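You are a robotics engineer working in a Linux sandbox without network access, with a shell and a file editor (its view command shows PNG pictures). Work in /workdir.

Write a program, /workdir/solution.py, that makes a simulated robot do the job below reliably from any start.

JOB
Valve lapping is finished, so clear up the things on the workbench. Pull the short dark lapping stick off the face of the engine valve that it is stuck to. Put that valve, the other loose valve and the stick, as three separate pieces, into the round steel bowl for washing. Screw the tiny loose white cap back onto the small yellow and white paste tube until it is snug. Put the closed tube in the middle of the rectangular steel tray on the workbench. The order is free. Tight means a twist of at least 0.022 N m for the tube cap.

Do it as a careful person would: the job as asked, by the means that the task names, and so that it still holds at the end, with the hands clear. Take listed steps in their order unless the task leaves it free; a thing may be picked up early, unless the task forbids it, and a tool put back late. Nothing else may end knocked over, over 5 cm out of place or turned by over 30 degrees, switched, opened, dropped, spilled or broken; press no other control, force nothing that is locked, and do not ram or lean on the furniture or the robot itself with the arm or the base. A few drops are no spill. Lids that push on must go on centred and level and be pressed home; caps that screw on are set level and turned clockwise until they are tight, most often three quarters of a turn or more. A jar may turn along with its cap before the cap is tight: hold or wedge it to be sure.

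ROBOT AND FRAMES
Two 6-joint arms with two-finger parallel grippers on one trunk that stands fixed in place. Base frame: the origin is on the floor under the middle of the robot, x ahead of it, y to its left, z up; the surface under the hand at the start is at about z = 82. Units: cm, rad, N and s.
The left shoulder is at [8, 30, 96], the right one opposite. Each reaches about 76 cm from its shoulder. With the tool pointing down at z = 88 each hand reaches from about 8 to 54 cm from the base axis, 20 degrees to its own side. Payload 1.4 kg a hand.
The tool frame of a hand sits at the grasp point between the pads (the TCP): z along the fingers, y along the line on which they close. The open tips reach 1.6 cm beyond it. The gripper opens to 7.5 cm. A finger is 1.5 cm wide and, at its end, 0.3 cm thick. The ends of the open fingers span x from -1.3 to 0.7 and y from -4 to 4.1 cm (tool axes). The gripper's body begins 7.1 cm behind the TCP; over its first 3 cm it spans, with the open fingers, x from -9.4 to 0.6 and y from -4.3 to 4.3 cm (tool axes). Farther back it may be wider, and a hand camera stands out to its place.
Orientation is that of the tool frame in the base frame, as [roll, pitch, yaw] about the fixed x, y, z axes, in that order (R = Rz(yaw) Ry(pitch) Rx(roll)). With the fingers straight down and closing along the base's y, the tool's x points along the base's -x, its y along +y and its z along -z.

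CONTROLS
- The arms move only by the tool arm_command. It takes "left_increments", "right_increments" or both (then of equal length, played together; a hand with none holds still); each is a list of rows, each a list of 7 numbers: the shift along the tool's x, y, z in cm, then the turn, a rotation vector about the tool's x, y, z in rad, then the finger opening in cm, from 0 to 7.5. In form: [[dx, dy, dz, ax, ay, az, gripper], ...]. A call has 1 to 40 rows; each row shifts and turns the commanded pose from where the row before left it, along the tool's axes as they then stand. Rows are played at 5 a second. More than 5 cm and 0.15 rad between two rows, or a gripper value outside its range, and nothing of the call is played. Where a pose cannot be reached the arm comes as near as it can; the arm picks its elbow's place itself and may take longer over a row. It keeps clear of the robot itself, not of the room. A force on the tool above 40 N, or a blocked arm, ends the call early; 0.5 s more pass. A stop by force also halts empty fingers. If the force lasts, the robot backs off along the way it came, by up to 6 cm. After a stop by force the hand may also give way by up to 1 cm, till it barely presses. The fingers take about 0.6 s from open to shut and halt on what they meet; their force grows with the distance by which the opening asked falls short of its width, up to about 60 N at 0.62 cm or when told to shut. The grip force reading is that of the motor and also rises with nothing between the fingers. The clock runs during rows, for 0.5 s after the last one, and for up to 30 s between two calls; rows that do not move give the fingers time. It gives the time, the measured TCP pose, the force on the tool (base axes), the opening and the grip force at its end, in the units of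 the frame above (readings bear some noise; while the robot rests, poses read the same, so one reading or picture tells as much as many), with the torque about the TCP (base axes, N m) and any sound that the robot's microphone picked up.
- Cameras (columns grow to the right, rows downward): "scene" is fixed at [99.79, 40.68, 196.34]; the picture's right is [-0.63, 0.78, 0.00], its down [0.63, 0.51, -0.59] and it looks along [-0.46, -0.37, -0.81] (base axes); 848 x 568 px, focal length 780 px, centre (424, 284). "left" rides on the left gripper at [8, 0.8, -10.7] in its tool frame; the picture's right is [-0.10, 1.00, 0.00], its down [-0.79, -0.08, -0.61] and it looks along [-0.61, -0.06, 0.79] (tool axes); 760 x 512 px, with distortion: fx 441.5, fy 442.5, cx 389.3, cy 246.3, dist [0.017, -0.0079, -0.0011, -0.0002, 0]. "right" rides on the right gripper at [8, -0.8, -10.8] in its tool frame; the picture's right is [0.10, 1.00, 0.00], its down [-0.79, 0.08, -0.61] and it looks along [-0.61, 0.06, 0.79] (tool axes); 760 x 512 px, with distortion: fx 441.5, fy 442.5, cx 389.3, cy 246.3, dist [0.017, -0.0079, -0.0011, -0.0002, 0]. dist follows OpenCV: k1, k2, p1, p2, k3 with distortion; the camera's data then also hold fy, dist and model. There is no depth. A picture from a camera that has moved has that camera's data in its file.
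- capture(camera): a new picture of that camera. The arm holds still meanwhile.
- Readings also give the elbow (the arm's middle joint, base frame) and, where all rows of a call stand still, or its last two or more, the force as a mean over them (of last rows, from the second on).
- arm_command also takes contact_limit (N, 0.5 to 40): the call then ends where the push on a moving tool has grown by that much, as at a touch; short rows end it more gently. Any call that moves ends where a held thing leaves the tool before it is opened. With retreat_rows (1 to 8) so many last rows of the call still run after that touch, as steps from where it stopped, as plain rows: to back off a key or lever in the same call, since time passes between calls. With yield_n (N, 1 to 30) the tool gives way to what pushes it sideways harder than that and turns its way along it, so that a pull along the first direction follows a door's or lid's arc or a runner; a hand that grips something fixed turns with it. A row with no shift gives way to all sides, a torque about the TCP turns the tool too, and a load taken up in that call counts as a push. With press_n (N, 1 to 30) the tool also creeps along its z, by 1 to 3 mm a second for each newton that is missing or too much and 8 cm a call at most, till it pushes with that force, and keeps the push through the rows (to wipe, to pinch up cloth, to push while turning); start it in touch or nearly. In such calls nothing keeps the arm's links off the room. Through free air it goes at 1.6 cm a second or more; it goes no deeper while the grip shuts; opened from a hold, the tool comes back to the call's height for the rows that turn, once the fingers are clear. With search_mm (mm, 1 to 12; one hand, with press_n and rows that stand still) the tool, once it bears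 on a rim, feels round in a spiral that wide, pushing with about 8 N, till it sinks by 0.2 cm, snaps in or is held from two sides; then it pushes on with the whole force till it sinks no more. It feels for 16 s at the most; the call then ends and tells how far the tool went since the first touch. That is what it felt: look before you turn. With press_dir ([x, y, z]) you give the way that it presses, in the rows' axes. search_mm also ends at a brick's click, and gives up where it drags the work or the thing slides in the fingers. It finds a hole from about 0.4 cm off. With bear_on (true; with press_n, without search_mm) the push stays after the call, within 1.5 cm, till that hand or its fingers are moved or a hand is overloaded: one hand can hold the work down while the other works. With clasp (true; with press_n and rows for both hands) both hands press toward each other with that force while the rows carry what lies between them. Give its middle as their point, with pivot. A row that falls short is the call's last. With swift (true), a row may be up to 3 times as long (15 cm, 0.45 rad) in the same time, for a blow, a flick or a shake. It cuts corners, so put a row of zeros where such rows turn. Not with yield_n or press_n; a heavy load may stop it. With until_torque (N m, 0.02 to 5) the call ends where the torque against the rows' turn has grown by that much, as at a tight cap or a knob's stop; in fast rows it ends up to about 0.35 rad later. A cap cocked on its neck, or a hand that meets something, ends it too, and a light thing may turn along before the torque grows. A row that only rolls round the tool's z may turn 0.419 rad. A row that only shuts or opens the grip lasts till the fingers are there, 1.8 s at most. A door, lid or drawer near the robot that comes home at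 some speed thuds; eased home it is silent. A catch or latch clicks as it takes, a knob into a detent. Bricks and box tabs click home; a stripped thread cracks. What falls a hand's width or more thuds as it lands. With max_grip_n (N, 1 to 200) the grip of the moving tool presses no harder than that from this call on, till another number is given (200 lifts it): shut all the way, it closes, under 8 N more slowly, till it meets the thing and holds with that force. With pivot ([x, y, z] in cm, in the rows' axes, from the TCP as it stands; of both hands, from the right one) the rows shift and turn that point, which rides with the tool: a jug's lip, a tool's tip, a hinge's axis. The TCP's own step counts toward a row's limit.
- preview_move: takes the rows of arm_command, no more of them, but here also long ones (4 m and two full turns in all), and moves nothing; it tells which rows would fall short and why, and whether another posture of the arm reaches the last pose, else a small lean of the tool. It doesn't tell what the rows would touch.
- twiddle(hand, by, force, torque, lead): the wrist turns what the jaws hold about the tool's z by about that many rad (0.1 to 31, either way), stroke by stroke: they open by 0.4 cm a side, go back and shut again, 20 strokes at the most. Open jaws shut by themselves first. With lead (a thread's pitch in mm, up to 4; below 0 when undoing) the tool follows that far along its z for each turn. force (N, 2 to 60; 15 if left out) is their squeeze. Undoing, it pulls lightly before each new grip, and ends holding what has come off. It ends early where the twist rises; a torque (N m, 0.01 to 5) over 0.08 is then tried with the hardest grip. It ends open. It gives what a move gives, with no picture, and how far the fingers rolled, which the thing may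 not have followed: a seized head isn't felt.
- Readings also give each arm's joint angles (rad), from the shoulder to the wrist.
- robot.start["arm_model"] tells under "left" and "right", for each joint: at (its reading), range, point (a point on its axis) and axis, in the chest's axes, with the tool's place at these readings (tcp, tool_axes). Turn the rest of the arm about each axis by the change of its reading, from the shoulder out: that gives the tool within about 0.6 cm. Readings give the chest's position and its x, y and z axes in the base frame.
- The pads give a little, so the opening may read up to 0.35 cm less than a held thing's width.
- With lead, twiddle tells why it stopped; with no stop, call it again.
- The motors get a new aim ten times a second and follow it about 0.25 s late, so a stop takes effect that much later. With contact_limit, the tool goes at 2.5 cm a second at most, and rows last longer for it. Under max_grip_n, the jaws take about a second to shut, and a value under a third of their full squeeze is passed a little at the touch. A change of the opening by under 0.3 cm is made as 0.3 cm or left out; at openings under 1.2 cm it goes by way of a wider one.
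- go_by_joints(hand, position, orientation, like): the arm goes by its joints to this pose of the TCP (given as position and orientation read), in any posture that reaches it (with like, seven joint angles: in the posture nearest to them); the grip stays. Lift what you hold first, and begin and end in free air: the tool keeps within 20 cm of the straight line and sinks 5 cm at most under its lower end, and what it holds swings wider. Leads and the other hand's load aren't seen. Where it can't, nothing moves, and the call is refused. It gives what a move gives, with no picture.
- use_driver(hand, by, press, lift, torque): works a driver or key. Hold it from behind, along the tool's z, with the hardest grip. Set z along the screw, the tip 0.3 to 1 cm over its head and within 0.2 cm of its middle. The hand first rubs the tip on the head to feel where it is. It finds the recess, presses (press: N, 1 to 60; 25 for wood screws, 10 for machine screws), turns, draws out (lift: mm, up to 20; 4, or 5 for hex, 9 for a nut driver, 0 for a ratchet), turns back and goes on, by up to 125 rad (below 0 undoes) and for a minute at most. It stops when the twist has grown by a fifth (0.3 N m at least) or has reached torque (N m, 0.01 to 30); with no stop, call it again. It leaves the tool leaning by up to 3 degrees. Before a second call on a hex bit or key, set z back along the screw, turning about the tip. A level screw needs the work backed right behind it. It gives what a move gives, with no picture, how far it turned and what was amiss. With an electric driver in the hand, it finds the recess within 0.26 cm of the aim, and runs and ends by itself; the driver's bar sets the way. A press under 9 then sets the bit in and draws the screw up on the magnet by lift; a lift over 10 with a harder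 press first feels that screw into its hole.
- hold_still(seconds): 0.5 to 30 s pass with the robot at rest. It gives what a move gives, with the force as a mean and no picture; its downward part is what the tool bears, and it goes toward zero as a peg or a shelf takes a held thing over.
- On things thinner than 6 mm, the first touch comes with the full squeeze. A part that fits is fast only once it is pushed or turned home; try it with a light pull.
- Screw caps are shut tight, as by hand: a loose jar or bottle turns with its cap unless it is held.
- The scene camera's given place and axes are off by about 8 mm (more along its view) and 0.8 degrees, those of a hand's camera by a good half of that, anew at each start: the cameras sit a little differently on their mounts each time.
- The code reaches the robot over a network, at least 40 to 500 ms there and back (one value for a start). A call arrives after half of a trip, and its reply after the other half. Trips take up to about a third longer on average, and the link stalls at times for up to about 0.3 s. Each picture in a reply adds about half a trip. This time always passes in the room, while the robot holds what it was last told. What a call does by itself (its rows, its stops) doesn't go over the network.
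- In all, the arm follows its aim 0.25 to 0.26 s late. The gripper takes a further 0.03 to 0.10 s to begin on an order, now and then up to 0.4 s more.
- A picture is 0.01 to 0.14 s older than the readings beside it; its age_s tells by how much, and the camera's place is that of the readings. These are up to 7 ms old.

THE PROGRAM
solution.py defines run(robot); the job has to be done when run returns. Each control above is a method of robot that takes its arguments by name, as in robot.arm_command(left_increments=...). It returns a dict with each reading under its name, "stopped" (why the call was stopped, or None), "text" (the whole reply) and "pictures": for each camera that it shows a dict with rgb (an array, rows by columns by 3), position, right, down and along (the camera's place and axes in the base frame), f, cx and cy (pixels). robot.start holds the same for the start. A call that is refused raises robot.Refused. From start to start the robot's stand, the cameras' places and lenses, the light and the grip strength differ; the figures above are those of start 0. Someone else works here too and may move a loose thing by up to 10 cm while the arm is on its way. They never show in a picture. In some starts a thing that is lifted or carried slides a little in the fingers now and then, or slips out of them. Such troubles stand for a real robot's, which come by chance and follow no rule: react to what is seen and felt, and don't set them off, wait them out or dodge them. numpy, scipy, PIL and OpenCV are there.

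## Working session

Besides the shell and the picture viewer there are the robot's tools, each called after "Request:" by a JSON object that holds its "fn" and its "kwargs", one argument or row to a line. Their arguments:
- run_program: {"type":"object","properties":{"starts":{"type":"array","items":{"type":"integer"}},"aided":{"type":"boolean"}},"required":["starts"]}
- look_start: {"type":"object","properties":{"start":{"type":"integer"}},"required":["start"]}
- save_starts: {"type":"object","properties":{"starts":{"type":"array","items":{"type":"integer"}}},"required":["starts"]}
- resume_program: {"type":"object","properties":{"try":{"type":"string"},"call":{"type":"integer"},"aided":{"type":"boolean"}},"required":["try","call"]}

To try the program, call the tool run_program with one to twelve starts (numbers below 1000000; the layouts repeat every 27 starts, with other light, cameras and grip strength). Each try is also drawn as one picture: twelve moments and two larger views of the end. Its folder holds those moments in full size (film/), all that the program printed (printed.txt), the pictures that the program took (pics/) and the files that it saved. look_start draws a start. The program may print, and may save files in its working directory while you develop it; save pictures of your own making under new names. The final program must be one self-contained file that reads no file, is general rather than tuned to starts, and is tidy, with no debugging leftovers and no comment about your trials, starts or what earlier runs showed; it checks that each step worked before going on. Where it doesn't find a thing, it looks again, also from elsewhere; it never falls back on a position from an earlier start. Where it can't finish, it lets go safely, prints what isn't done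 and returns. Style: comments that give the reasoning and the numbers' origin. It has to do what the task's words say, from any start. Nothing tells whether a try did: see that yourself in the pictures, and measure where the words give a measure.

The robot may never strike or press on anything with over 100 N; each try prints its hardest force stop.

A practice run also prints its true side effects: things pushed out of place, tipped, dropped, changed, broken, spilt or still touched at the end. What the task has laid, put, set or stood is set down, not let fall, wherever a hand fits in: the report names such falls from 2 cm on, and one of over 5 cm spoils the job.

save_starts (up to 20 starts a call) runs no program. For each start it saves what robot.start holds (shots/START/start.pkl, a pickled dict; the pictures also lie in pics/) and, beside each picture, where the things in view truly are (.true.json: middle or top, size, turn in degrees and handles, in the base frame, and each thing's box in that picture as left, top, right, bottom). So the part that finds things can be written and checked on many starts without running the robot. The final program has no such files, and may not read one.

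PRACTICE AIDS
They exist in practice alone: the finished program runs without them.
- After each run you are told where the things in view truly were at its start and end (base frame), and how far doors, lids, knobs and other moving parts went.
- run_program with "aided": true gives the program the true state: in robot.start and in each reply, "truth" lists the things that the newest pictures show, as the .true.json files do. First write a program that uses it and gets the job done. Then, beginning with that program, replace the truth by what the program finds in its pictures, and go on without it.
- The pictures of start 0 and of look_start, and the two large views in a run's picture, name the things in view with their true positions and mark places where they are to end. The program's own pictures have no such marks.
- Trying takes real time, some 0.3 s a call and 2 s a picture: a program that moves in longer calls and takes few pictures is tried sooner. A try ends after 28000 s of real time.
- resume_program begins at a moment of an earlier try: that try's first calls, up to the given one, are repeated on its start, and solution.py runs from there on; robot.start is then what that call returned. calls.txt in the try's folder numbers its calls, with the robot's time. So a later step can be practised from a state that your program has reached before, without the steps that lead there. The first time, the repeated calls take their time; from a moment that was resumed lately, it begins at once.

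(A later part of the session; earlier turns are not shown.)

```bash
cd /workdir; cat src/d_job.py | sed -n 1,520p
```

```text
from c_motion import *  # BUILD: drop


# ---------------------------------------------------------------- the job

# How each thing is taken: where along its axis, the opening to come down with, the squeeze
# in N and the width that the shut fingers then read.
GRIPS = {LOOSE_VALVE: (2.4, 2.4, 40, 0.4), FREED_VALVE: (2.4, 2.4, 200, 0.4), STICK: (-3.1, 2.6, 40, 0.7),
         PAIR: (-3.1, 2.6, 40, 0.7), TUBE: (-1.8, 4.6, 20, 2.7), CAP: (0.42, 3.2, 10, 1.41)}
GLIMPSED = 0.45  # from afar a thing fits by 0.55 or more
SEEN_IN = 0.37  # in a vessel its edges score 0.44 to 0.65, and bare steel 0.33 at most

# Joint readings that turn each joint both ways and show both cameras the middle of the bench.
SURVEY = np.array([[0.3, 0.0, 1.8, 1.25, 1.6, 0.3], [0.35, 0.75, 0.9, 1.2, 1.7, -1.2],
                   [0.75, 0.3, 1.5, 1.05, 1.55, -1.1], [0.8, 0.4, 1.3, 1.35, 1.6, 0.65],
                   [0.75, 0.5, 1.3, 1.2, 1.55, 1.7], [0.45, 0.25, 1.95, 0.4, 0.9, 0.5]])
SWEEP = [(x, y) for x in (34, 46, 58) for y in (-26, -9, 9, 26)]


class Missing(Setback):
    """A thing has been looked for all over the bench in vain."""


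def rolled(T, up):
    """The pose of a round thing, turned about its axis so that its z is nearest to `up`."""
    y = unit(np.cross(up, T[:3, 0]))
    return pose(T[:3, 3], np.c_[T[:3, 0], y, np.cross(T[:3, 0], y)])


def about_x(angle, shift=0.0):
    return step([shift, 0, 0, angle, 0, 0])


def in_hand(tool):
    """The freedom of a held thing: it can slide and swivel between the pads, and little else."""
    return tool, np.array([0.3, 0.1, 0.3, 0.04, 0.1, 0.03])


class Job:
    def __init__(self, robot):
        self.link = Link(robot)
        self.left, self.right = self.arms = [Arm(self.link, side) for side in ("left", "right")]
        self.known = {}  # where each thing on the bench was last seen
        self.stowed = {BOWL: [], TRAY: []}  # what has been seen to lie in each vessel
        self.unchecked = set()  # what has left the fingers over its vessel and not been seen to lie well
        self.apart = False  # whether the stick is off its valve
        self.capped = False  # whether the cap sits on the tube, tight or not

    def other(self, arm):
        return self.right if arm is self.left else self.left

    def besides(self, *shapes):
        return {shape: T for shape, T in self.known.items() if shape not in shapes}

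    # ------------------------------------------------------------ looking

    def survey(self):
        """Calibrate both arms on the wood's grain, and get a first idea of where things are."""
        views = []
        for arm in self.arms[::-1]:
            for q in SURVEY:
                arm.swing(q, {})
                views.append(arm.view())
            arm.swing(arm.PARKED, {})
            if calibrate_mount(arm, [view for view in views if view.arm is arm]) < 0.7:
                raise Setback(f"the {arm.side} camera does not show its fingers clearly")
        for view in views:
            view.locate()
        if calibrate_arms(self.arms, views) < 200:
            raise Setback("too few marks on the bench top agree")
        for shape in (BOWL, TRAY, TUBE, PAIR, LOOSE_VALVE, CAP):
            T, fit = search(shape, views, self.known)
            if fit > GLIMPSED:
                self.known[shape] = T

    def notice(self, shape, views, guess=None):
        """Search near views for a thing, and remember where it is.

        A thing fits by 0.75 or more, in shade or half hidden by 0.58; parts of other things fit
        by up to 0.69. So the farther it is from its last place, the better it has to fit."""
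        last = self.known.get(shape)
        T, fit = search(shape, views, self.besides(shape), last if guess is None else guess)
        way = np.inf if T is None or last is None else np.linalg.norm(middle_of(shape, T) - middle_of(shape, last))
        seen = fit > np.interp(way, (10, 25), (0.55, 0.71))
        if seen:
            self.known[shape] = T
        return seen

    def look_at(self, point, far, side=0.0):
        """A steep view from about `far` with the point in its upper half, which the fingers leave
        free. `side` is the turn of the hand that is preferred."""
        sight = unit(np.array([-0.39, 0, 0.92]))
        aim = np.array([8, 0, -10.7]) + far * sight
        for arm in sorted(self.arms, key=lambda arm: 25 * (arm.load is not None) - arm.mirror * point[1]):
            ahead = np.arctan2(*(point - arm.points[0])[1::-1])
            options = []
            for turn, tilt in itertools.product(np.arange(-1.95, 2, 0.65), np.arange(-0.2, 0.75, 0.1)):
                R = downward(ahead, tilt) @ rot([0, 0, turn])
                options.append((0.25 * abs(turn - side) + np.arccos(-R[2] @ sight), pose(point - R @ aim, R)))
            tool = self.choose(arm, options, arm.hull(), self.known, 2.5, 1.5)
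            if tool is not None:
                self.go(arm, tool)
                return [arm.view()]
        return []

    def find(self, shape):
        """Look where a thing was last seen, then all over the bench, nearest places first."""
        def look_closely(T):
            return self.notice(shape, self.look_at(middle_of(shape, T), 30 if isinstance(shape, Vessel) else 23), T)

        if shape in self.known and look_closely(self.known[shape]):
            return
        last = middle_of(shape, self.known[shape])[:2] if shape in self.known else np.array([40, 0])
        for spot in [last] + sorted(SWEEP, key=lambda spot: np.linalg.norm(spot - last)):
            T, fit = search(shape, self.look_at(np.r_[spot, BENCH], 32), self.besides(shape))
            if fit > GLIMPSED and look_closely(T):
                return
        self.known.pop(shape, None)
        raise Missing(f"the {shape.name} is nowhere to be seen")

    def seen_in(self, vessel, shape):
        """The pose of a thing that is meant to be in a vessel, beside those put in before."""
        for side in (-2, 2, 0):  # a hand turned aside brings its camera farthest over the near wall
            views = self.look_at(self.known[vessel][:3, 3], 28, side)
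            if not self.notice(vessel, views):
                self.find(vessel)
                continue
            look_into(vessel, self.known[vessel], views[0])
            # The two valves pass for each other; the stick goes first since it is the plainest.
            pieces = sorted(self.stowed[vessel] + [shape], key=lambda piece: piece is not STICK)
            found = {piece: on_floor(piece, vessel, self.known[vessel], views[0]) for piece in pieces}
            if all(fit > SEEN_IN for _, fit in found.values()):
                return found[shape][0]
        self.unchecked.discard(shape)
        raise Setback(f"the {shape.name} is not seen in the {vessel.name}")

    def measure(self, things):
        """Fit things (shape, pose, freedom, holder) to both hand cameras' views, and bring the right
        arm's calibration into line with the left one's. Returns the poses and how well they fit."""
        views = [arm.view() for arm in self.arms]
        poses, fits, shift = fit_outlines([thing[:2] for thing in things], [thing[2] for thing in things], views,
                                          [self.arms.index(thing[3]) for thing in things])
        if min(fits) > 0.45:
            self.right.shift_calibration(shift)
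        return poses, fits

    def measure_loads(self):
        """See how the things sit in the fingers now; they may have slid."""
        arms = [arm for arm in self.arms if arm.load is not None]
        for arm in arms:
            arm.check_hold()
        poses, fits = self.measure([(arm.load, arm.tool @ arm.grip, in_hand(arm.tool), arm) for arm in arms])
        for arm, fit in zip(arms, fits):
            if fit <= 0.45:
                raise Setback(f"the {arm.load.name} is not seen clearly in the {arm.side} hand")
        for arm, T in zip(arms, poses):
            arm.grip = inv(arm.tool) @ T

    # ------------------------------------------------------------ planning

    def choose(self, arm, options, hull, things, wanted=0.8, least=0.15, also=lambda tool: True):
        """The cheapest of (cost, tool pose) that is in reach and clear; a narrow gap costs extra."""
        if not options:
            return None
        costs, tools = zip(*options)
        free = room(np.array([apply(tool, hull) for tool in tools]), things)
        for k in np.argsort(costs + np.maximum(wanted - free, 0)):
            if free[k] > least and arm.reach(tools[k]) is not None and also(tools[k]):
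                return tools[k]
        return None

    def grasp_for(self, arm, shape, T, any_way=False):
        """The tool pose for taking a lying thing as the next step needs it, or just anyhow."""
        along, opening, _, width = GRIPS[shape]
        spot, floor = apply(T, [along, 0, 0]), apply(T, shape.hull)[:, 2].min()
        if abs(T[2, 0]) > 0.5:  # the cap on one of its faces
            ahead = np.arctan2(*(spot - arm.points[0])[1::-1])
            yaws = [(0.1 * abs(yaw), ahead + yaw) for yaw in np.arange(-1.8, 1.81, 0.3)]
        else:  # for the other hand, the nozzle has to point to the camera's side and the stem away from it
            needed = {} if any_way else {TUBE: [np.pi], PAIR: [0]}
            yaws = [(0, heading_of(T) + turn) for turn in needed.get(shape, [0, np.pi])]
        if not any_way and (shape is TUBE or T[2, 0] > 0.5):  # screwing needs tube and cap held straight
            tilts, leans = [0], [0]
        else:
            tilts, leans = (-0.65, -0.35, 0, 0.35, 0.65) if shape is CAP else (-0.2, 0, 0.18, 0.35, 0.5), (0, -0.15, 0.15)
        options = []
        for (cost, yaw), tilt, lean in itertools.product(yaws, tilts, leans):
            R = downward(yaw, tilt, lean)
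            if shape is CAP:  # its top toward the hand, as far as may be
                cost += 4 * (1 + R[:, 2] @ T[:3, 0])
            else:  # the bowl is so far out that the hand gets there tilted: take its pieces tilted, too
                cost += abs(tilt - 0.35 * (shape is not TUBE and not any_way))
            aim = spot + 0.6 * R[2, 0] * R[:, 0]  # toward the lower corner of the fingertips
            lowest = (hand_hull(width if lean == 0 else opening) @ R[2]).min()
            depth = (floor + 0.18 - lowest - aim[2]) / -R[2, 2]  # the fingertips just clear what it lies on
            if depth < (1.6 if shape is CAP else 1.42):  # they end at 1.6, and have to pass a stem's middle
                options.append((cost + 3 * abs(lean), pose(aim - depth * R[:, 2], R)))
        return self.choose(arm, options, hand_hull(opening), self.besides(shape),
                           also=lambda tool: arm.before(tool) is not None)

    def put_for(self, arm, spots, floor, yaws, also=lambda T: True):
        """The tool pose for setting the load down with its middle over one of (cost, x, y)."""
        shape, hull = arm.load, arm.hull(arm.width + 1.2)
        resting = middle_of(shape, shape.rest)[2]
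        tilts, leans = np.arange(-0.7 if shape is CAP else -0.2, 0.71, 0.1), np.arange(-0.45, 0.5, 0.15)
        options = []
        for (own, yaw), tilt, lean in itertools.product(yaws, tilts, leans):
            R = downward(yaw, tilt, lean)
            middle, z = R @ middle_of(shape, arm.grip), floor + 0.15 - (hull @ R[2]).min()
            fall = z + middle[2] - floor - resting  # how far its middle sinks once it is let go
            own += 0.5 * abs(lean) + fall + 20 * max(fall - 1.5, 0)
            if shape is CAP:  # as nearly upright as may be
                own -= 5 * R[2] @ arm.grip[:3, 0]
            options += [(own + cost, pose([x - middle[0], y - middle[1], z], R)) for cost, x, y in spots]
        options = sorted(options, key=lambda option: option[0])[:3000]
        return self.choose(arm, options, hull, self.known, also=lambda tool: also(tool @ arm.grip))

    def free_spots(self, x, y, radius):
        """Places on the bench round (x, y), by their distance, with nothing within a radius."""
        grid = bench_grid((35, 47), (y - 12, y + 13), 3, BENCH + 0.5).reshape(-1, 3)
        free = np.min([other.beyond_rim(apply(inv(T), grid)) for other, T in self.known.items()] + [99 + 0 * grid[:, 0]], axis=0)
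        cost = 0.04 * np.hypot(grid[:, 0] - x, grid[:, 1] - y) + 0.5 * np.maximum(radius - free, 0)
        return [(cost[k], *grid[k, :2]) for k in np.argsort(cost)[:6]]

    def vessel_pose(self, arm, vessel, aside):
        """The tool pose for setting the load down in a vessel, `aside` from its middle."""
        centre = self.known[vessel][:3, 3]
        out = unit((centre - arm.points[0]) * [1, 1, 0])
        ahead = np.arctan2(out[1], out[0])
        # Pieces in the bowl lie side by side, so they keep to one direction.
        yaws = np.arange(-0.2, 0.21, 0.1) if vessel is BOWL else np.arange(-1.8, 1.81, 0.3)
        spots = [(0.5 * abs(shift) + abs(aside - across), *(centre + shift * out + across * np.cross(UP, out))[:2])
                 for shift in (0, -0.6, 0.6, -1.2) for across in {aside, 0.7 * aside}]
        floor = BENCH + vessel.floor + 0.2  # this far out, the hand's height is known to about that
        tool = self.put_for(arm, spots, floor, [(0.05 * abs(yaw), ahead + yaw) for yaw in yaws])
        if tool is None:
            raise Setback(f"the {arm.side} hand cannot reach into the {vessel.name}")
        return tool

    # ------------------------------------------------------------ handling

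    def park(self, arm):
        """Out of the other arm's way; a load waits low over the bench, where a slip does no harm."""
        if arm.load is None:
            if np.abs(arm.q - arm.PARKED).max() > 0.15:
                arm.swing(arm.PARKED, self.known)
        elif arm.mirror * arm.tool[1, 3] < 17:
            yaws = [(0.1 * abs(yaw), yaw) for yaw in np.arange(-1.2, 1.3, 0.4)]
            tool = self.put_for(arm, self.free_spots(38, arm.mirror * 30, 6), BENCH, yaws)
            if tool is None:
                raise Setback(f"the {arm.side} hand finds no place to wait")
            arm.travel(raised(tool, 2), self.known)

    def go(self, arm, tool):
        self.park(self.other(arm))
        arm.travel(tool, self.known)

    def shut_on(self, arm, shape, T):
        _, opening, force, width = GRIPS[shape]
        arm.fingers(0, max_grip_n=force)
        if not abs(arm.width - width) < 0.2 + 0.15 * width:
            arm.fingers(opening)
            raise Setback(f"the {arm.side} hand missed the {shape.name}")
        grip = inv(arm.tool) @ T
        grip[1, 3] = 0  # the pads draw it to their middle
        arm.load, arm.load_width = shape, arm.width
        arm.grip = rolled(grip, [1, 0, 0] if shape is CAP else [0, 0, -1])
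        self.known.pop(shape, None)

    def take(self, arm, shape, any_way=False):
        """Pick a thing up. It is looked at from just above and again between the fingers,
        since it may have been moved while the hand was on its way."""
        if arm.load is shape:
            return
        if self.other(arm).load is shape:
            self.lay_ready(self.other(arm), arm)
        self.free_hand(arm)
        sure = shape in self.known
        for _ in range(6):
            if not sure:
                self.find(shape)
            grasp = self.grasp_for(arm, shape, self.known[shape], any_way)
            if grasp is None:
                if any_way:
                    break
                self.bring_within_reach(arm, shape)
                continue
            arm.opening = GRIPS[shape][1]
            self.go(arm, arm.before(grasp))
            was = self.known[shape]
            sure = self.notice(shape, [arm.view()])
            if not sure or distance(was, self.known[shape]) > 1.2:
                continue
            grasp = self.known[shape] @ inv(was) @ grasp
            arm.settle(raised(grasp, 2.4), 0.25)
            arm.line(grasp, 0.5)
            T, fit = fit_lying(shape, self.known[shape], [arm.view()])  # the fingers' shade spoils the colours
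            if fit < 0.42:  # 0.49 or more where it lies, 0.36 at most on bare wood
                arm.line(raised(arm.tool, 4))
                sure = False
                continue
            self.shut_on(arm, shape, T)
            arm.line(raised(arm.tool, 2.5), 0.8)
            arm.check_hold()
            return
        raise Setback(f"the {arm.side} hand gets no hold of the {shape.name}")

    def set_down(self, arm, tool, height):
        """From above, lower the load to a tool pose, let go and come back up."""
        arm.settle(raised(tool, 1.0), 0.3)
        arm.line(tool, 0.4)
        arm.check_hold()
        arm.fingers(arm.width + 1.2)
        self.note_release(arm)
        arm.follow([raised(tool, 0.7), raised(tool, 1.5)])
        arm.line(raised(tool, height))

    def note_release(self, arm):
        """Note where the load will have come to lie, now that it has left the fingers."""
        shape, T = arm.load, arm.tool @ arm.grip
        vessel = TRAY if shape is TUBE else BOWL
        if vessel in self.known and vessel.beyond_rim(apply(inv(self.known[vessel]), middle_of(shape, T))) < 1:
            self.unchecked.add(shape)
        else:
            self.known[shape] = at_rest(shape, T)
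        arm.load = None

    def lay_on_bench(self, arm, y, also=lambda T: True):
        shape = arm.load
        yaws = [(0.05 * abs(yaw), yaw) for yaw in np.arange(-3, 3.1, 0.3)]
        tool = self.put_for(arm, self.free_spots(39, y, 6.5), BENCH, yaws, lambda T: also(at_rest(shape, T)))
        if tool is None:
            raise Setback(f"there is no place for the {shape.name} on the bench")
        self.go(arm, raised(tool, 3))
        self.set_down(arm, tool, 4.5)

    def free_hand(self, arm):
        if arm.load is not None:
            self.lay_on_bench(arm, 10 * arm.mirror)

    def lay_ready(self, carrier, taker):
        """Lay the carrier's load where the taker gets the hold on it that it needs."""
        shape = carrier.load
        self.lay_on_bench(carrier, 3 * taker.mirror, lambda T: self.grasp_for(taker, shape, T) is not None)

    def bring_within_reach(self, taker, shape):
        for carrier in (taker, self.other(taker)):
            if self.grasp_for(carrier, shape, self.known[shape], True) is not None:
                self.take(carrier, shape, True)
                self.lay_ready(carrier, taker)
                return
        self.find(shape)

    def put_into(self, arm, vessel, aside):
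        """Set the load down in a vessel, after a look from above at where that now is."""
        height, sure = vessel.height + 2.5, vessel in self.known
        for _ in range(4):
            if not sure:
                self.find(vessel)
            was, tool = self.known[vessel], self.vessel_pose(arm, vessel, aside)
            self.go(arm, raised(tool, height))
            arm.check_hold()
            sure = self.notice(vessel, [arm.view()])
            shift = (self.known[vessel] - was)[:3, 3]
            if sure and np.linalg.norm(shift) < 1.2:
                self.set_down(arm, pose(shift) @ tool, height)
                return
        raise Setback(f"the {vessel.name} is not where it was seen")

    def take_from(self, vessel, arm, shape):
        """Pick a thing up from a vessel's floor, if the fingers get at it there."""
        T = self.seen_in(vessel, shape)
        grasp = self.grasp_for(arm, shape, T, any_way=True)
        if grasp is not None:
            arm.opening = GRIPS[shape][1]
            self.go(arm, raised(grasp, vessel.height + 2.5))
            arm.settle(raised(grasp, 2.4), 0.25)
            arm.line(grasp, 0.5)
            self.shut_on(arm, shape, T)
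            self.unchecked.discard(shape)
            arm.line(raised(arm.tool, 2.5), 0.8)

    def stow(self, arm, shape, vessel, aside=0.0):
        """Put a thing into a vessel and see that it lies there. One that has slipped in
        or lies amiss is set down anew."""
        if shape in self.unchecked:
            self.take_from(vessel, arm, shape)
        else:
            self.take(arm, shape, any_way=shape is TUBE)
        if arm.load is shape:
            self.put_into(arm, vessel, aside)
        T = self.seen_in(vessel, shape)
        off = np.linalg.norm((middle_of(shape, T) - self.known[vessel][:3, 3])[:2])
        if vessel is TRAY and off > 1.5:
            raise Setback(f"the {shape.name} lies {off:.1f} cm from the middle of the {vessel.name}")
        self.unchecked.discard(shape)
        self.stowed[vessel].append(shape)

    # ------------------------------------------------------------ the stick and its valve

    # The hands lean 50 degrees each to its own side, so that their bodies pass each other.
    # The right one takes the stem deep between its pads: the cup may let go at its first touch.
    LEAN = np.radians(50)
    STEM_GRIP = about_x(2 * LEAN) @ pose([2.4, 0, 0.2], downward(0))

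    def separate(self):
        """Pull the stick off its valve, unless a fall has parted them."""
        if not self.apart:
            try:
                self.take(self.left, PAIR)
            except Missing:
                self.find(STICK)
                self.find(FREED_VALVE)
            else:
                self.present_valve()
                self.pull_off()
            self.apart = True
        if self.right.load is FREED_VALVE:  # only the left hand reaches the bowl
            self.lay_ready(self.right, self.left)

    def stem_grip(self, back=0.0):
        return self.left.tool @ self.left.grip @ self.STEM_GRIP @ pose([0, 0, -back])

    def present_valve(self):
        """Hold the stick level, low over the bench, and bring the right hand up to the valve."""
        left, right = self.left, self.right
        options = []
        for x, y, z, yaw in itertools.product((36, 39, 42), (-8, -4, 0, 4, 8), (4.5, 6, 8), (-0.25, 0, 0.25)):
            T = pose([x, y, BENCH + z], rot(yaw * UP))
            options.append((0.03 * np.hypot(x - 39, y) + 0.15 * z + abs(yaw), T @ about_x(-self.LEAN) @ inv(left.grip)))

        def right_fits(tool):
            second = tool @ left.grip @ self.STEM_GRIP
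            return right.reach(second) is not None and room(apply(second, hand_hull(3.0)), self.known) > 1.2

        tool = self.choose(left, options, left.hull(), self.known, 2, 1.2, right_fits)
        if tool is None:
            raise Setback("there is no room for both hands")
        self.go(left, tool)
        left.settle(tool, 0.3)
        left.check_hold()
        right.opening = 3.0
        right.travel(self.stem_grip(6), self.known)

    def pull_off(self):
        """Take the stem with the right hand and draw it straight away from the stick."""
        left, right = self.left, self.right
        try:
            for back in (2.5, 0):
                right.settle(self.stem_grip(back), 0.25)
                self.measure_loads()
            right.settle(self.stem_grip(), (0.3, 0.05, 0.3))
            self.shut_on(right, FREED_VALVE, left.tool @ left.grip)
            self.draw_apart()
            left.load = STICK
            self.measure_loads()  # had either only slid in the fingers, it would not be seen where it was taken
        except Setback:
            if "pop" not in self.link.sounds:  # then they are still one thing, for one hand to keep
                keeper = left if left.holds() else right
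                self.other(keeper).let_go(3.0)
                keeper.load = PAIR if keeper.holds() else None
            raise
        finally:
            right.back_off(4)

    def draw_apart(self):
        left, right = self.left, self.right
        along, first = (left.tool @ left.grip)[:3, 0], right.tool
        start = (right.tool - left.tool)[:3, 3] @ along
        for reach in (3.5, 6.5, 9.5):  # the two arms in series pull with about 2.5 N for each cm
            right.follow([pose(way * along) @ first for way in np.arange(reach - 3, reach + 0.1, 0.5)])
            if (right.tool - left.tool)[:3, 3] @ along - start > 2.5:
                return
        right.line(first)
        raise Setback("the stick does not come off")

    # ------------------------------------------------------------ the tube and its cap

    # The tube is held nozzle up, leaning 20 degrees toward the left arm.
    TUBE_HOLD = pose([34, 3, 95.5], rot([0, 0, np.radians(30)]) @ rot([np.radians(-20), 0, 0])
                     @ np.array([[0, -1, 0], [0, 0, -1], [1, 0, 0.0]]))
    # Turns of the left hand about the nozzle: a stroke's start and end, which keep it clear
    # of the right hand, and where both cameras see cap and nozzle.
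    FIRST, LOOK, LAST = np.radians([-125, -175, -260])
    CAP_GRIP = pose([0, 0, 1.78], np.array([[0, 0, 1], [0, 1, 0], [-1, 0, 0.0]]))

    def over_nozzle(self, turn, height):
        """The left tool's pose with the cap's mouth at a height over the nozzle's tip."""
        grip = self.left.grip if self.left.load is CAP else self.CAP_GRIP
        return self.right.tool @ self.right.grip @ about_x(turn, height) @ inv(grip)

    def move_cap(self, start, end):
        """Move the left hand along and about the nozzle, between two (turn, height)."""
        count = int(max(abs(end[0] - start[0]) / 0.12, abs(end[1] - start[1]) / 0.4)) + 2
        self.left.follow([self.over_nozzle(*way) for way in np.linspace(start, end, count)])

    def take_cap(self):
        """Take the cap with its mouth away from the hand. One that has fallen over is first
        righted by quarter turns: taken with the hand tilted one way, set down tilted the other."""
        for _ in range(6):
            self.take(self.left, CAP)
            if self.left.grip[2, 0] < -0.97:
                return
            self.lay_on_bench(self.left, 8)
        raise Setback("the cap does not stand up")

    def close_tube(self):
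        left, right = self.left, self.right
        if not self.capped:
            try:
                self.take_cap()
            except Missing:
                self.capped = True  # it may have been left on the nozzle, which is looked at next
        self.take(right, TUBE)
        self.go(right, self.TUBE_HOLD @ inv(right.grip))
        right.settle(self.TUBE_HOLD @ inv(right.grip), 0.4)
        right.check_hold()
        if self.capped:
            left.opening = 2.8
        left.travel(self.over_nozzle(self.LOOK, 4), self.known)
```

```bash
cd /workdir; cat src/d_job.py | sed -n 520,700p; cat src/c_motion.py
```

```text
        left.travel(self.over_nozzle(self.LOOK, 4), self.known)
        try:
            if not self.capped:
                self.bring_cap()
                self.catch_thread(0.3)
            elif (depth := self.cap_depth()) < 0.38:  # then it may only be resting on the nozzle
                self.grip_cap(depth)
                self.catch_thread(-depth)
            self.tighten_cap()
        finally:
            if self.capped:
                left.let_go(2.8)
            left.back_off(4)

    def bring_cap(self):
        """Bring the cap level over the nozzle, guided by both cameras."""
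        for height in (1.3, 0.6):
            self.left.settle(self.over_nozzle(self.LOOK, height), 0.2)
            self.measure_loads()
        self.move_cap((self.LOOK, 0.6), (self.FIRST, 0.6))
        self.left.settle(self.over_nozzle(self.FIRST, 0.3), (0.1, 0.1, 0.25))

    def grip_cap(self, depth):
        left, right = self.left, self.right
        self.move_cap((self.LOOK, 1.2), (self.FIRST, 1.2))
        left.settle(self.over_nozzle(self.FIRST, -depth), (0.15, 0.12, 0.2))
        self.shut_on(left, CAP, right.tool @ right.grip @ about_x(self.FIRST, -depth))
        left.grip = self.CAP_GRIP

    def leave_cap(self, turn, depth):
        self.left.let_go(2.8)
        self.move_cap((turn, -depth), (self.LAST, 1.2))
        self.move_cap((self.LAST, 1.2), (self.LOOK, 1.2))

    def catch_thread(self, height):
        """Press the cap on, give it a first stroke, and pull lightly to feel that the thread holds it."""
        left, right = self.left, self.right
        self.capped = True  # should it leave the fingers now, it stays on the nozzle
        # The cap seats 0.2 cm down; a command 0.9 cm past that presses it with about 3 N.
        self.move_cap((self.FIRST, height), (self.FIRST, -1.1))
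        self.move_cap((self.FIRST, -0.9), (self.LAST, -0.9))
        self.move_cap((self.LAST, -0.9), (self.LAST, 0.9))
        left.check_hold()
        if (inv(right.tool @ right.grip) @ left.tool @ left.grip)[0, 3] > 0.3:
            self.capped = False
            raise Setback("the cap has not caught the thread")
        left.line(self.over_nozzle(self.LAST, -0.27))
        self.leave_cap(self.LAST, 0.27)

    def cap_depth(self):
        """How far the cap's mouth is below the nozzle's tip."""
        right = self.right
        self.left.settle(self.over_nozzle(self.LOOK, 1.2), 0.3)
        right.check_hold()
        tube = right.tool @ right.grip
        on_nozzle = tube, np.array([0.2, 0.15, 0.15, 0.001, 0.03, 0.03])
        (tube, cap), fits = self.measure([(TUBE, tube, in_hand(right.tool), right),
                                          (CAP, tube @ about_x(0, -0.38), on_nozzle, right)])
        if min(fits) <= 0.45:
            self.capped = False
            raise Setback("the cap is not seen clearly on the tube")
        right.grip = inv(right.tool) @ tube
        return -(inv(tube) @ cap)[0, 3]

    def turn_cap(self, depth):
        """Give the cap one clockwise stroke. Returns how far the fingers turned on it."""
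        self.grip_cap(depth)
        first = self.left.tool
        try:
            self.move_cap((self.FIRST, -depth - 0.1), (self.LAST, -depth - 0.3))
        except Setback:
            if self.left.holds():  # otherwise the pads have just slid off the cap, which its thread holds
                raise
        turned = np.linalg.norm(turn_of(self.left.tool @ inv(first)))
        self.leave_cap(self.FIRST - turned, depth)
        return turned

    def tighten_cap(self):
        """Turn the cap in strokes until it is down and the pads slip on it.

        Squeezing with 10 N they slip at about 0.1 N m: well over the 0.022 N m asked for,
        and too little to strip the thread. A free cap sinks 0.13 cm in 3.8 rad and seats
        about 0.55 cm deep; the depth is measured to some 0.02 cm."""
        turned, depth, earlier = 0.0, self.cap_depth(), []
        for _ in range(10):
            earlier.append((turned, depth))
            turned += self.turn_cap(depth)
            depth = self.cap_depth()
            if depth > 0.42 and any(turned - then > 3.8 and depth - was < 0.05 for then, was in earlier):
                return
        raise Setback("the cap does not get tight")

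    # ------------------------------------------------------------ setbacks

    def recover(self, afresh):
        """Note what has left the fingers and lift the hands clear; `afresh` also empties them."""
        if "pop" in self.link.sounds:  # the suction cup has let go
            self.apart = True
            self.known.pop(PAIR, None)
        for arm in self.arms:
            if arm.load is PAIR and self.apart:
                arm.load = STICK
            if arm.load is not None and not arm.holds():
                self.note_release(arm)
        for arm in self.arms:
            points = apply(arm.tool, arm.hull())
            in_vessel = any(vessel.beyond_rim(apply(inv(T), arm.tool[:3, 3])) < 0
                            for vessel, T in self.known.items() if vessel in self.stowed)
            lift = BENCH + (7.5 if in_vessel else 2.5) - points[:, 2].min()
            if lift > 0.5:
                arm.line(raised(arm.tool, lift))
        if afresh:
            for arm in self.arms:
                self.free_hand(arm)

    def attempt(self, step, *arguments):
        """Try a step until it works. Every other new try starts from the things on the bench."""
        for count in range(5):
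            try:
                if count:
                    self.recover(afresh=count % 2 == 0)
                step(*arguments)
                return True
            except Setback as setback:
                print(f"Setback: {setback}.")
        return False

    def finish(self):
        self.recover(afresh=True)
        for arm in self.arms:
            self.park(arm)


def run(robot):
    job = Job(robot)
    left, right = job.arms
    if not job.attempt(job.survey):
        print("Not done: anything; the cameras could not be calibrated.")
        return
    done = {"the loose valve into the bowl": job.attempt(job.stow, left, LOOSE_VALVE, BOWL, 2.2)}
    apart = done["the stick off its valve"] = job.attempt(job.separate)
    done["the stick into the bowl"] = apart and job.attempt(job.stow, left, STICK, BOWL, 0.0)
    done["the freed valve into the bowl"] = apart and job.attempt(job.stow, left, FREED_VALVE, BOWL, -2.2)
    closed = done["the cap tight on the tube"] = job.attempt(job.close_tube)
    done["the closed tube into the tray"] = closed and job.attempt(job.stow, right, TUBE, TRAY)
    done["the hands clear"] = job.attempt(job.finish)
    left_over = [step for step, worked in done.items() if not worked]
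    print("Not done: " + "; ".join(left_over) + "." if left_over else "The job is done.")
from b_things import *  # BUILD: drop


# ---------------------------------------------------------------- moving the arms

class Setback(Exception):
    """A step went wrong in a way that another try may mend."""


class Link:
    """The robot and its latest readings."""

    def __init__(self, robot):
        self.robot, self.reply = robot, robot.start
        self.sounds = ""  # all that the microphone has picked up

    def command(self, **arguments):
        try:
            self.reply = self.robot.arm_command(**arguments)
        except self.robot.Refused as refusal:
            raise Setback(f"a move was refused ({refusal})") from refusal
        self.sounds += str(self.reply.get("heard", ""))
        return self.reply


def downward(yaw, tilt=0.0, lean=0.0):
    """The fingers pointing down; at yaw 0 they close along y and a tilt points them ahead."""
    return rot(yaw * UP) @ rot([0, -tilt, 0]) @ rot([lean, 0, 0]) @ np.diag([-1.0, 1.0, -1.0])


def raised(T, height):
    return pose(height * UP) @ T


def distance(A, B):
    """How far two tool poses are apart; a turn counts by what it does 8 cm from the pads."""
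    return np.hypot(np.linalg.norm((A - B)[:3, 3]), 8 * np.linalg.norm(turn_of(A @ inv(B))))


def way_to(A, B, pace, turn_pace):
    """Poses in even steps from just after A up to B."""
    turn = turn_of(B @ inv(A))
    count = int(max(distance(A, B) / pace, np.linalg.norm(turn) / turn_pace)) + 1
    return [pose(A[:3, 3] + share * (B - A)[:3, 3], rot(share * turn) @ A[:3, :3])
            for share in np.linspace(0, 1, count + 1)[1:]]


def hand_hull(opening):
    """Points on the outside of a hand: fingers as measured, body as given, camera as a ball."""
    z = np.linspace(1.6, -6.2, 9)
    front = np.c_[0.65 + 0 * z, np.interp(z, [-4.5, -1.3, 1.6], [2.2, 0.85, 0.32]), z]
    back = np.c_[-0.7 - 0.83 * (1.6 - z), 0.32 + 0 * z, z]
    finger = np.r_[front, back, (front + back) / 2, front * [1, 0, 1]]
    body = list(itertools.product(np.linspace(-9.4, 0.7, 8), np.linspace(-4.4, 4.4, 7), [-7.0]))
    rail = list(itertools.product(np.linspace(-9.4, 0.7, 8), (-5.5, 5.5), [-10.0]))
    ball = [9, 0, -12] + 3.2 * unit(np.array([p for p in itertools.product((-1, 0, 1), repeat=3) if any(p)]))
    return np.r_[on_finger(finger, opening, 1), on_finger(finger, opening, -1), body, rail, ball]


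def room(points, things):
    """The least distance from a cloud of points (last axis but one) to any of the things."""
    gaps = [shape.gap(apply(inv(T), points)).min(axis=-1) for shape, T in things.items()]
    return np.min(gaps + [np.full(points.shape[:-2], 99.0)], axis=0)


class Arm(Kinematics):
    """One arm, moved by where its fingers truly are."""

    PARKED = np.array([0, 0, 1.8, 1.25, 1.57, 0])
    # Distances kept from the joints' lower and upper stops, in plans and at the least. The
    # elbow's is large since the hand strays from its command where the arm is nearly straight.
    MARGIN, LEAST_MARGIN = np.array([[0.1, 0.1, 0.6, 0.06, 0.25, 0.08], [0, 0, 0.57, 0.03, 0.15, 0]])
    SLACK = np.array([3.5, 12, 7, 7, 7, 4.5]) * 1e-3  # by how much friction makes each joint trail, measured

    def __init__(self, link, side):
        super().__init__(link.robot.start, side)
        self.link, self.opening = link, 7.5
        self.commanded = read_tool(link.reply, side)  # rows are steps from this pose, so it is kept count of
        self.sag = np.array([0, -4e-3, 0, 0, 0, 0])  # what the joints lack whichever way they move
        self.offset = np.zeros(3)  # what the other hand's camera has shown of this one's place
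        # What it holds, that thing's pose in the tool frame, and the width read when it was taken.
        self.load, self.grip, self.load_width = None, None, 0.0

    @property
    def q(self):
        """The joint angles, made finer by the pose reading."""
        q = np.array(self.link.reply[self.side + "_joint angles"])[JOINTS]
        exact = self.inverse(read_tool(self.link.reply, self.side), q, -0.15)
        return q if exact is None else exact

    @property
    def tool(self):
        return self.true_tool(self.q, read_tool(self.link.reply, self.side))

    @property
    def width(self):
        return self.link.reply[self.side + "_width"]

    def holds(self):
        return self.load is not None and self.width > 0.5 * self.load_width

    def check_hold(self):
        if not self.holds():
            raise Setback(f"the {self.load.name} has slipped out of the {self.side} hand")

    def shift_calibration(self, shift):
        self.offset = self.offset + shift
        self.errors = self.errors + np.r_[np.zeros(6), shift, np.zeros(9)]

    def hull(self, opening=None):
        points = hand_hull(self.width if opening is None else opening)
        return points if self.load is None else np.r_[points, apply(self.grip, self.load.hull)]

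    def reach(self, goal, near=None, margin=MARGIN):
        """The joint readings for a tool pose, if it is reached with a margin."""
        if near is None:
            way = goal[:3, 3] - self.points[0]
            near = np.array([-self.mirror * np.arctan2(way[1], way[0]), 0.6, 1.5, 1.1, 1.57, 0])
        q = self.true_inverse(goal, np.clip(near, self.low + margin, self.high - margin), -0.15)
        return q if q is not None and (np.minimum(q - self.low, self.high - q) > margin).all() else None

    def tipped(self, tool, tilt):
        """The tool turned outward about the TCP, which bends the elbow and eases the wrist."""
        across = unit(np.cross(tool[:3, 3] - self.points[0], UP))
        return pose(tool[:3, 3], rot(tilt * across) @ tool[:3, :3])

    def posture(self, goal, near=None):
        """The joint readings for a tool pose, tipped as little as the joints allow."""
        for tilt in np.arange(0, 0.6, 0.015):
            q = self.reach(self.tipped(goal, tilt), near, self.LEAST_MARGIN)
            if q is not None:
                return q
        raise Setback(f"a pose is out of the {self.side} arm's reach")

    def before(self, grasp):
        """A reachable pose 6 cm short of a grasp, with the fingers pointing at it, or None."""
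        hovers = (self.tipped(grasp, tilt) @ pose([0, 0, -6]) for tilt in (0, 0.12, 0.25, 0.4))
        return next((hover for hover in hovers if self.reach(hover) is not None), None)

    def view(self):
        picture = self.link.robot.capture(camera=self.side)["pictures"][self.side]
        return View(picture, self, self.q, self.width)

    def send(self, aims, **options):
        """Command a list of poses as they would be read, in rows under 5 cm and 0.15 rad."""
        aims = [T for A, B in zip([self.commanded] + aims, aims) for T in way_to(A, B, 4.8, 0.145)]
        for start in range(0, len(aims), 40):
            part = aims[start:start + 40]
            steps = [inv(A) @ B for A, B in zip([self.commanded] + part, part)]
            rows = [[*map(float, T[:3, 3]), *map(float, turn_of(T)), self.opening] for T in steps]
            reply = self.link.command(**{self.side + "_increments": rows}, **options)
            short = any(key.startswith(self.side + " hand out of reach") for key in reply)
            self.commanded = read_tool(reply, self.side) if reply["stopped"] or short else part[-1]
            if reply["stopped"]:
                raise Setback(f"the {self.side} arm stopped ({reply['stopped']})")

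    def play(self, path):
        """Go through a list of joint readings, commanding each joint ahead of its friction."""
        last, lead, aims = self.q, np.zeros(6), []
        for q in path:
            lead = np.clip(lead + 2 * (q - last), -self.SLACK, self.SLACK)
            aims.append(self.forward(q + lead + self.sag))
            last = q
        self.send(aims)

    def follow(self, poses):
        """Go through a list of true tool poses. Returns the joint readings meant for the last."""
        path = [self.q]
        for goal in poses:
            path.append(self.posture(goal, path[-1]))
        self.play(path[1:])
        return path[-1]

    def line(self, goal, pace=1.5):
        return self.follow(way_to(self.tool, goal, pace, 0.09))

    def settle(self, goal, tolerance):
        """Go straight to a pose in free air, to within one tolerance or one for each of the tool's axes.

        Each move ends about a millimetre off by chance, so it is repeated, and only a share
        of each miss is put down to sag."""
        for _ in range(8):
            miss = self.line(goal) - self.q
            self.sag = np.clip(self.sag + 0.25 * miss, -0.03, 0.03)
            if np.linalg.norm((inv(goal) @ self.tool)[:3, 3] / tolerance) < 1:
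                break

    def back_off(self, length):
        self.line(self.tool @ pose([0, 0, -length]), 1.0)

    def swing(self, q, things):
        """Go by the joints, with the shoulder raised on the way as far as the things call for."""
        start, hull = self.q, self.hull()
        shares = np.linspace(0, 1, 41)[:, None]
        for hump in np.arange(0, 0.45, 0.05):
            path = start + (q - start) * shares
            path[:, 1] -= hump * np.minimum(1, 5 * np.minimum(shares, 1 - shares))[:, 0]
            points = np.array([apply(self.true_tool(p), hull) for p in path])
            free = np.minimum(room(points, things), points[..., 2].min(axis=1) - BENCH)
            if (free > np.minimum(2.5, np.minimum(free[0] + 8 * shares, free[-1] + 8 * (1 - shares)))[:, 0] - 0.3).all():
                break
        reads = [self.forward(p) for p in path]
        effort = np.cumsum([0] + [max(np.linalg.norm((A - B)[:3, 3]) / 3, np.linalg.norm(turn_of(A @ inv(B))) / 0.1)
                                  for A, B in zip(reads, reads[1:])]) + 1e-9 * np.arange(41)
        even = np.linspace(0, 1, int(1.3 * effort[-1]) + 3)
        eased = (even - 0.1 * np.sin(2 * np.pi * even) / 1.1) * effort[-1]
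        self.play(np.array([np.interp(eased, effort, joint) for joint in path.T]).T[1:])

    def travel(self, goal, things):
        self.shift_calibration(-self.offset)  # that held only near the present posture
        self.swing(self.posture(goal), things)

    def fingers(self, opening, **options):
        self.opening = float(opening)
        self.send([self.commanded] * 2, **options)

    def let_go(self, opening):
        self.fingers(opening)
        self.load = None
```

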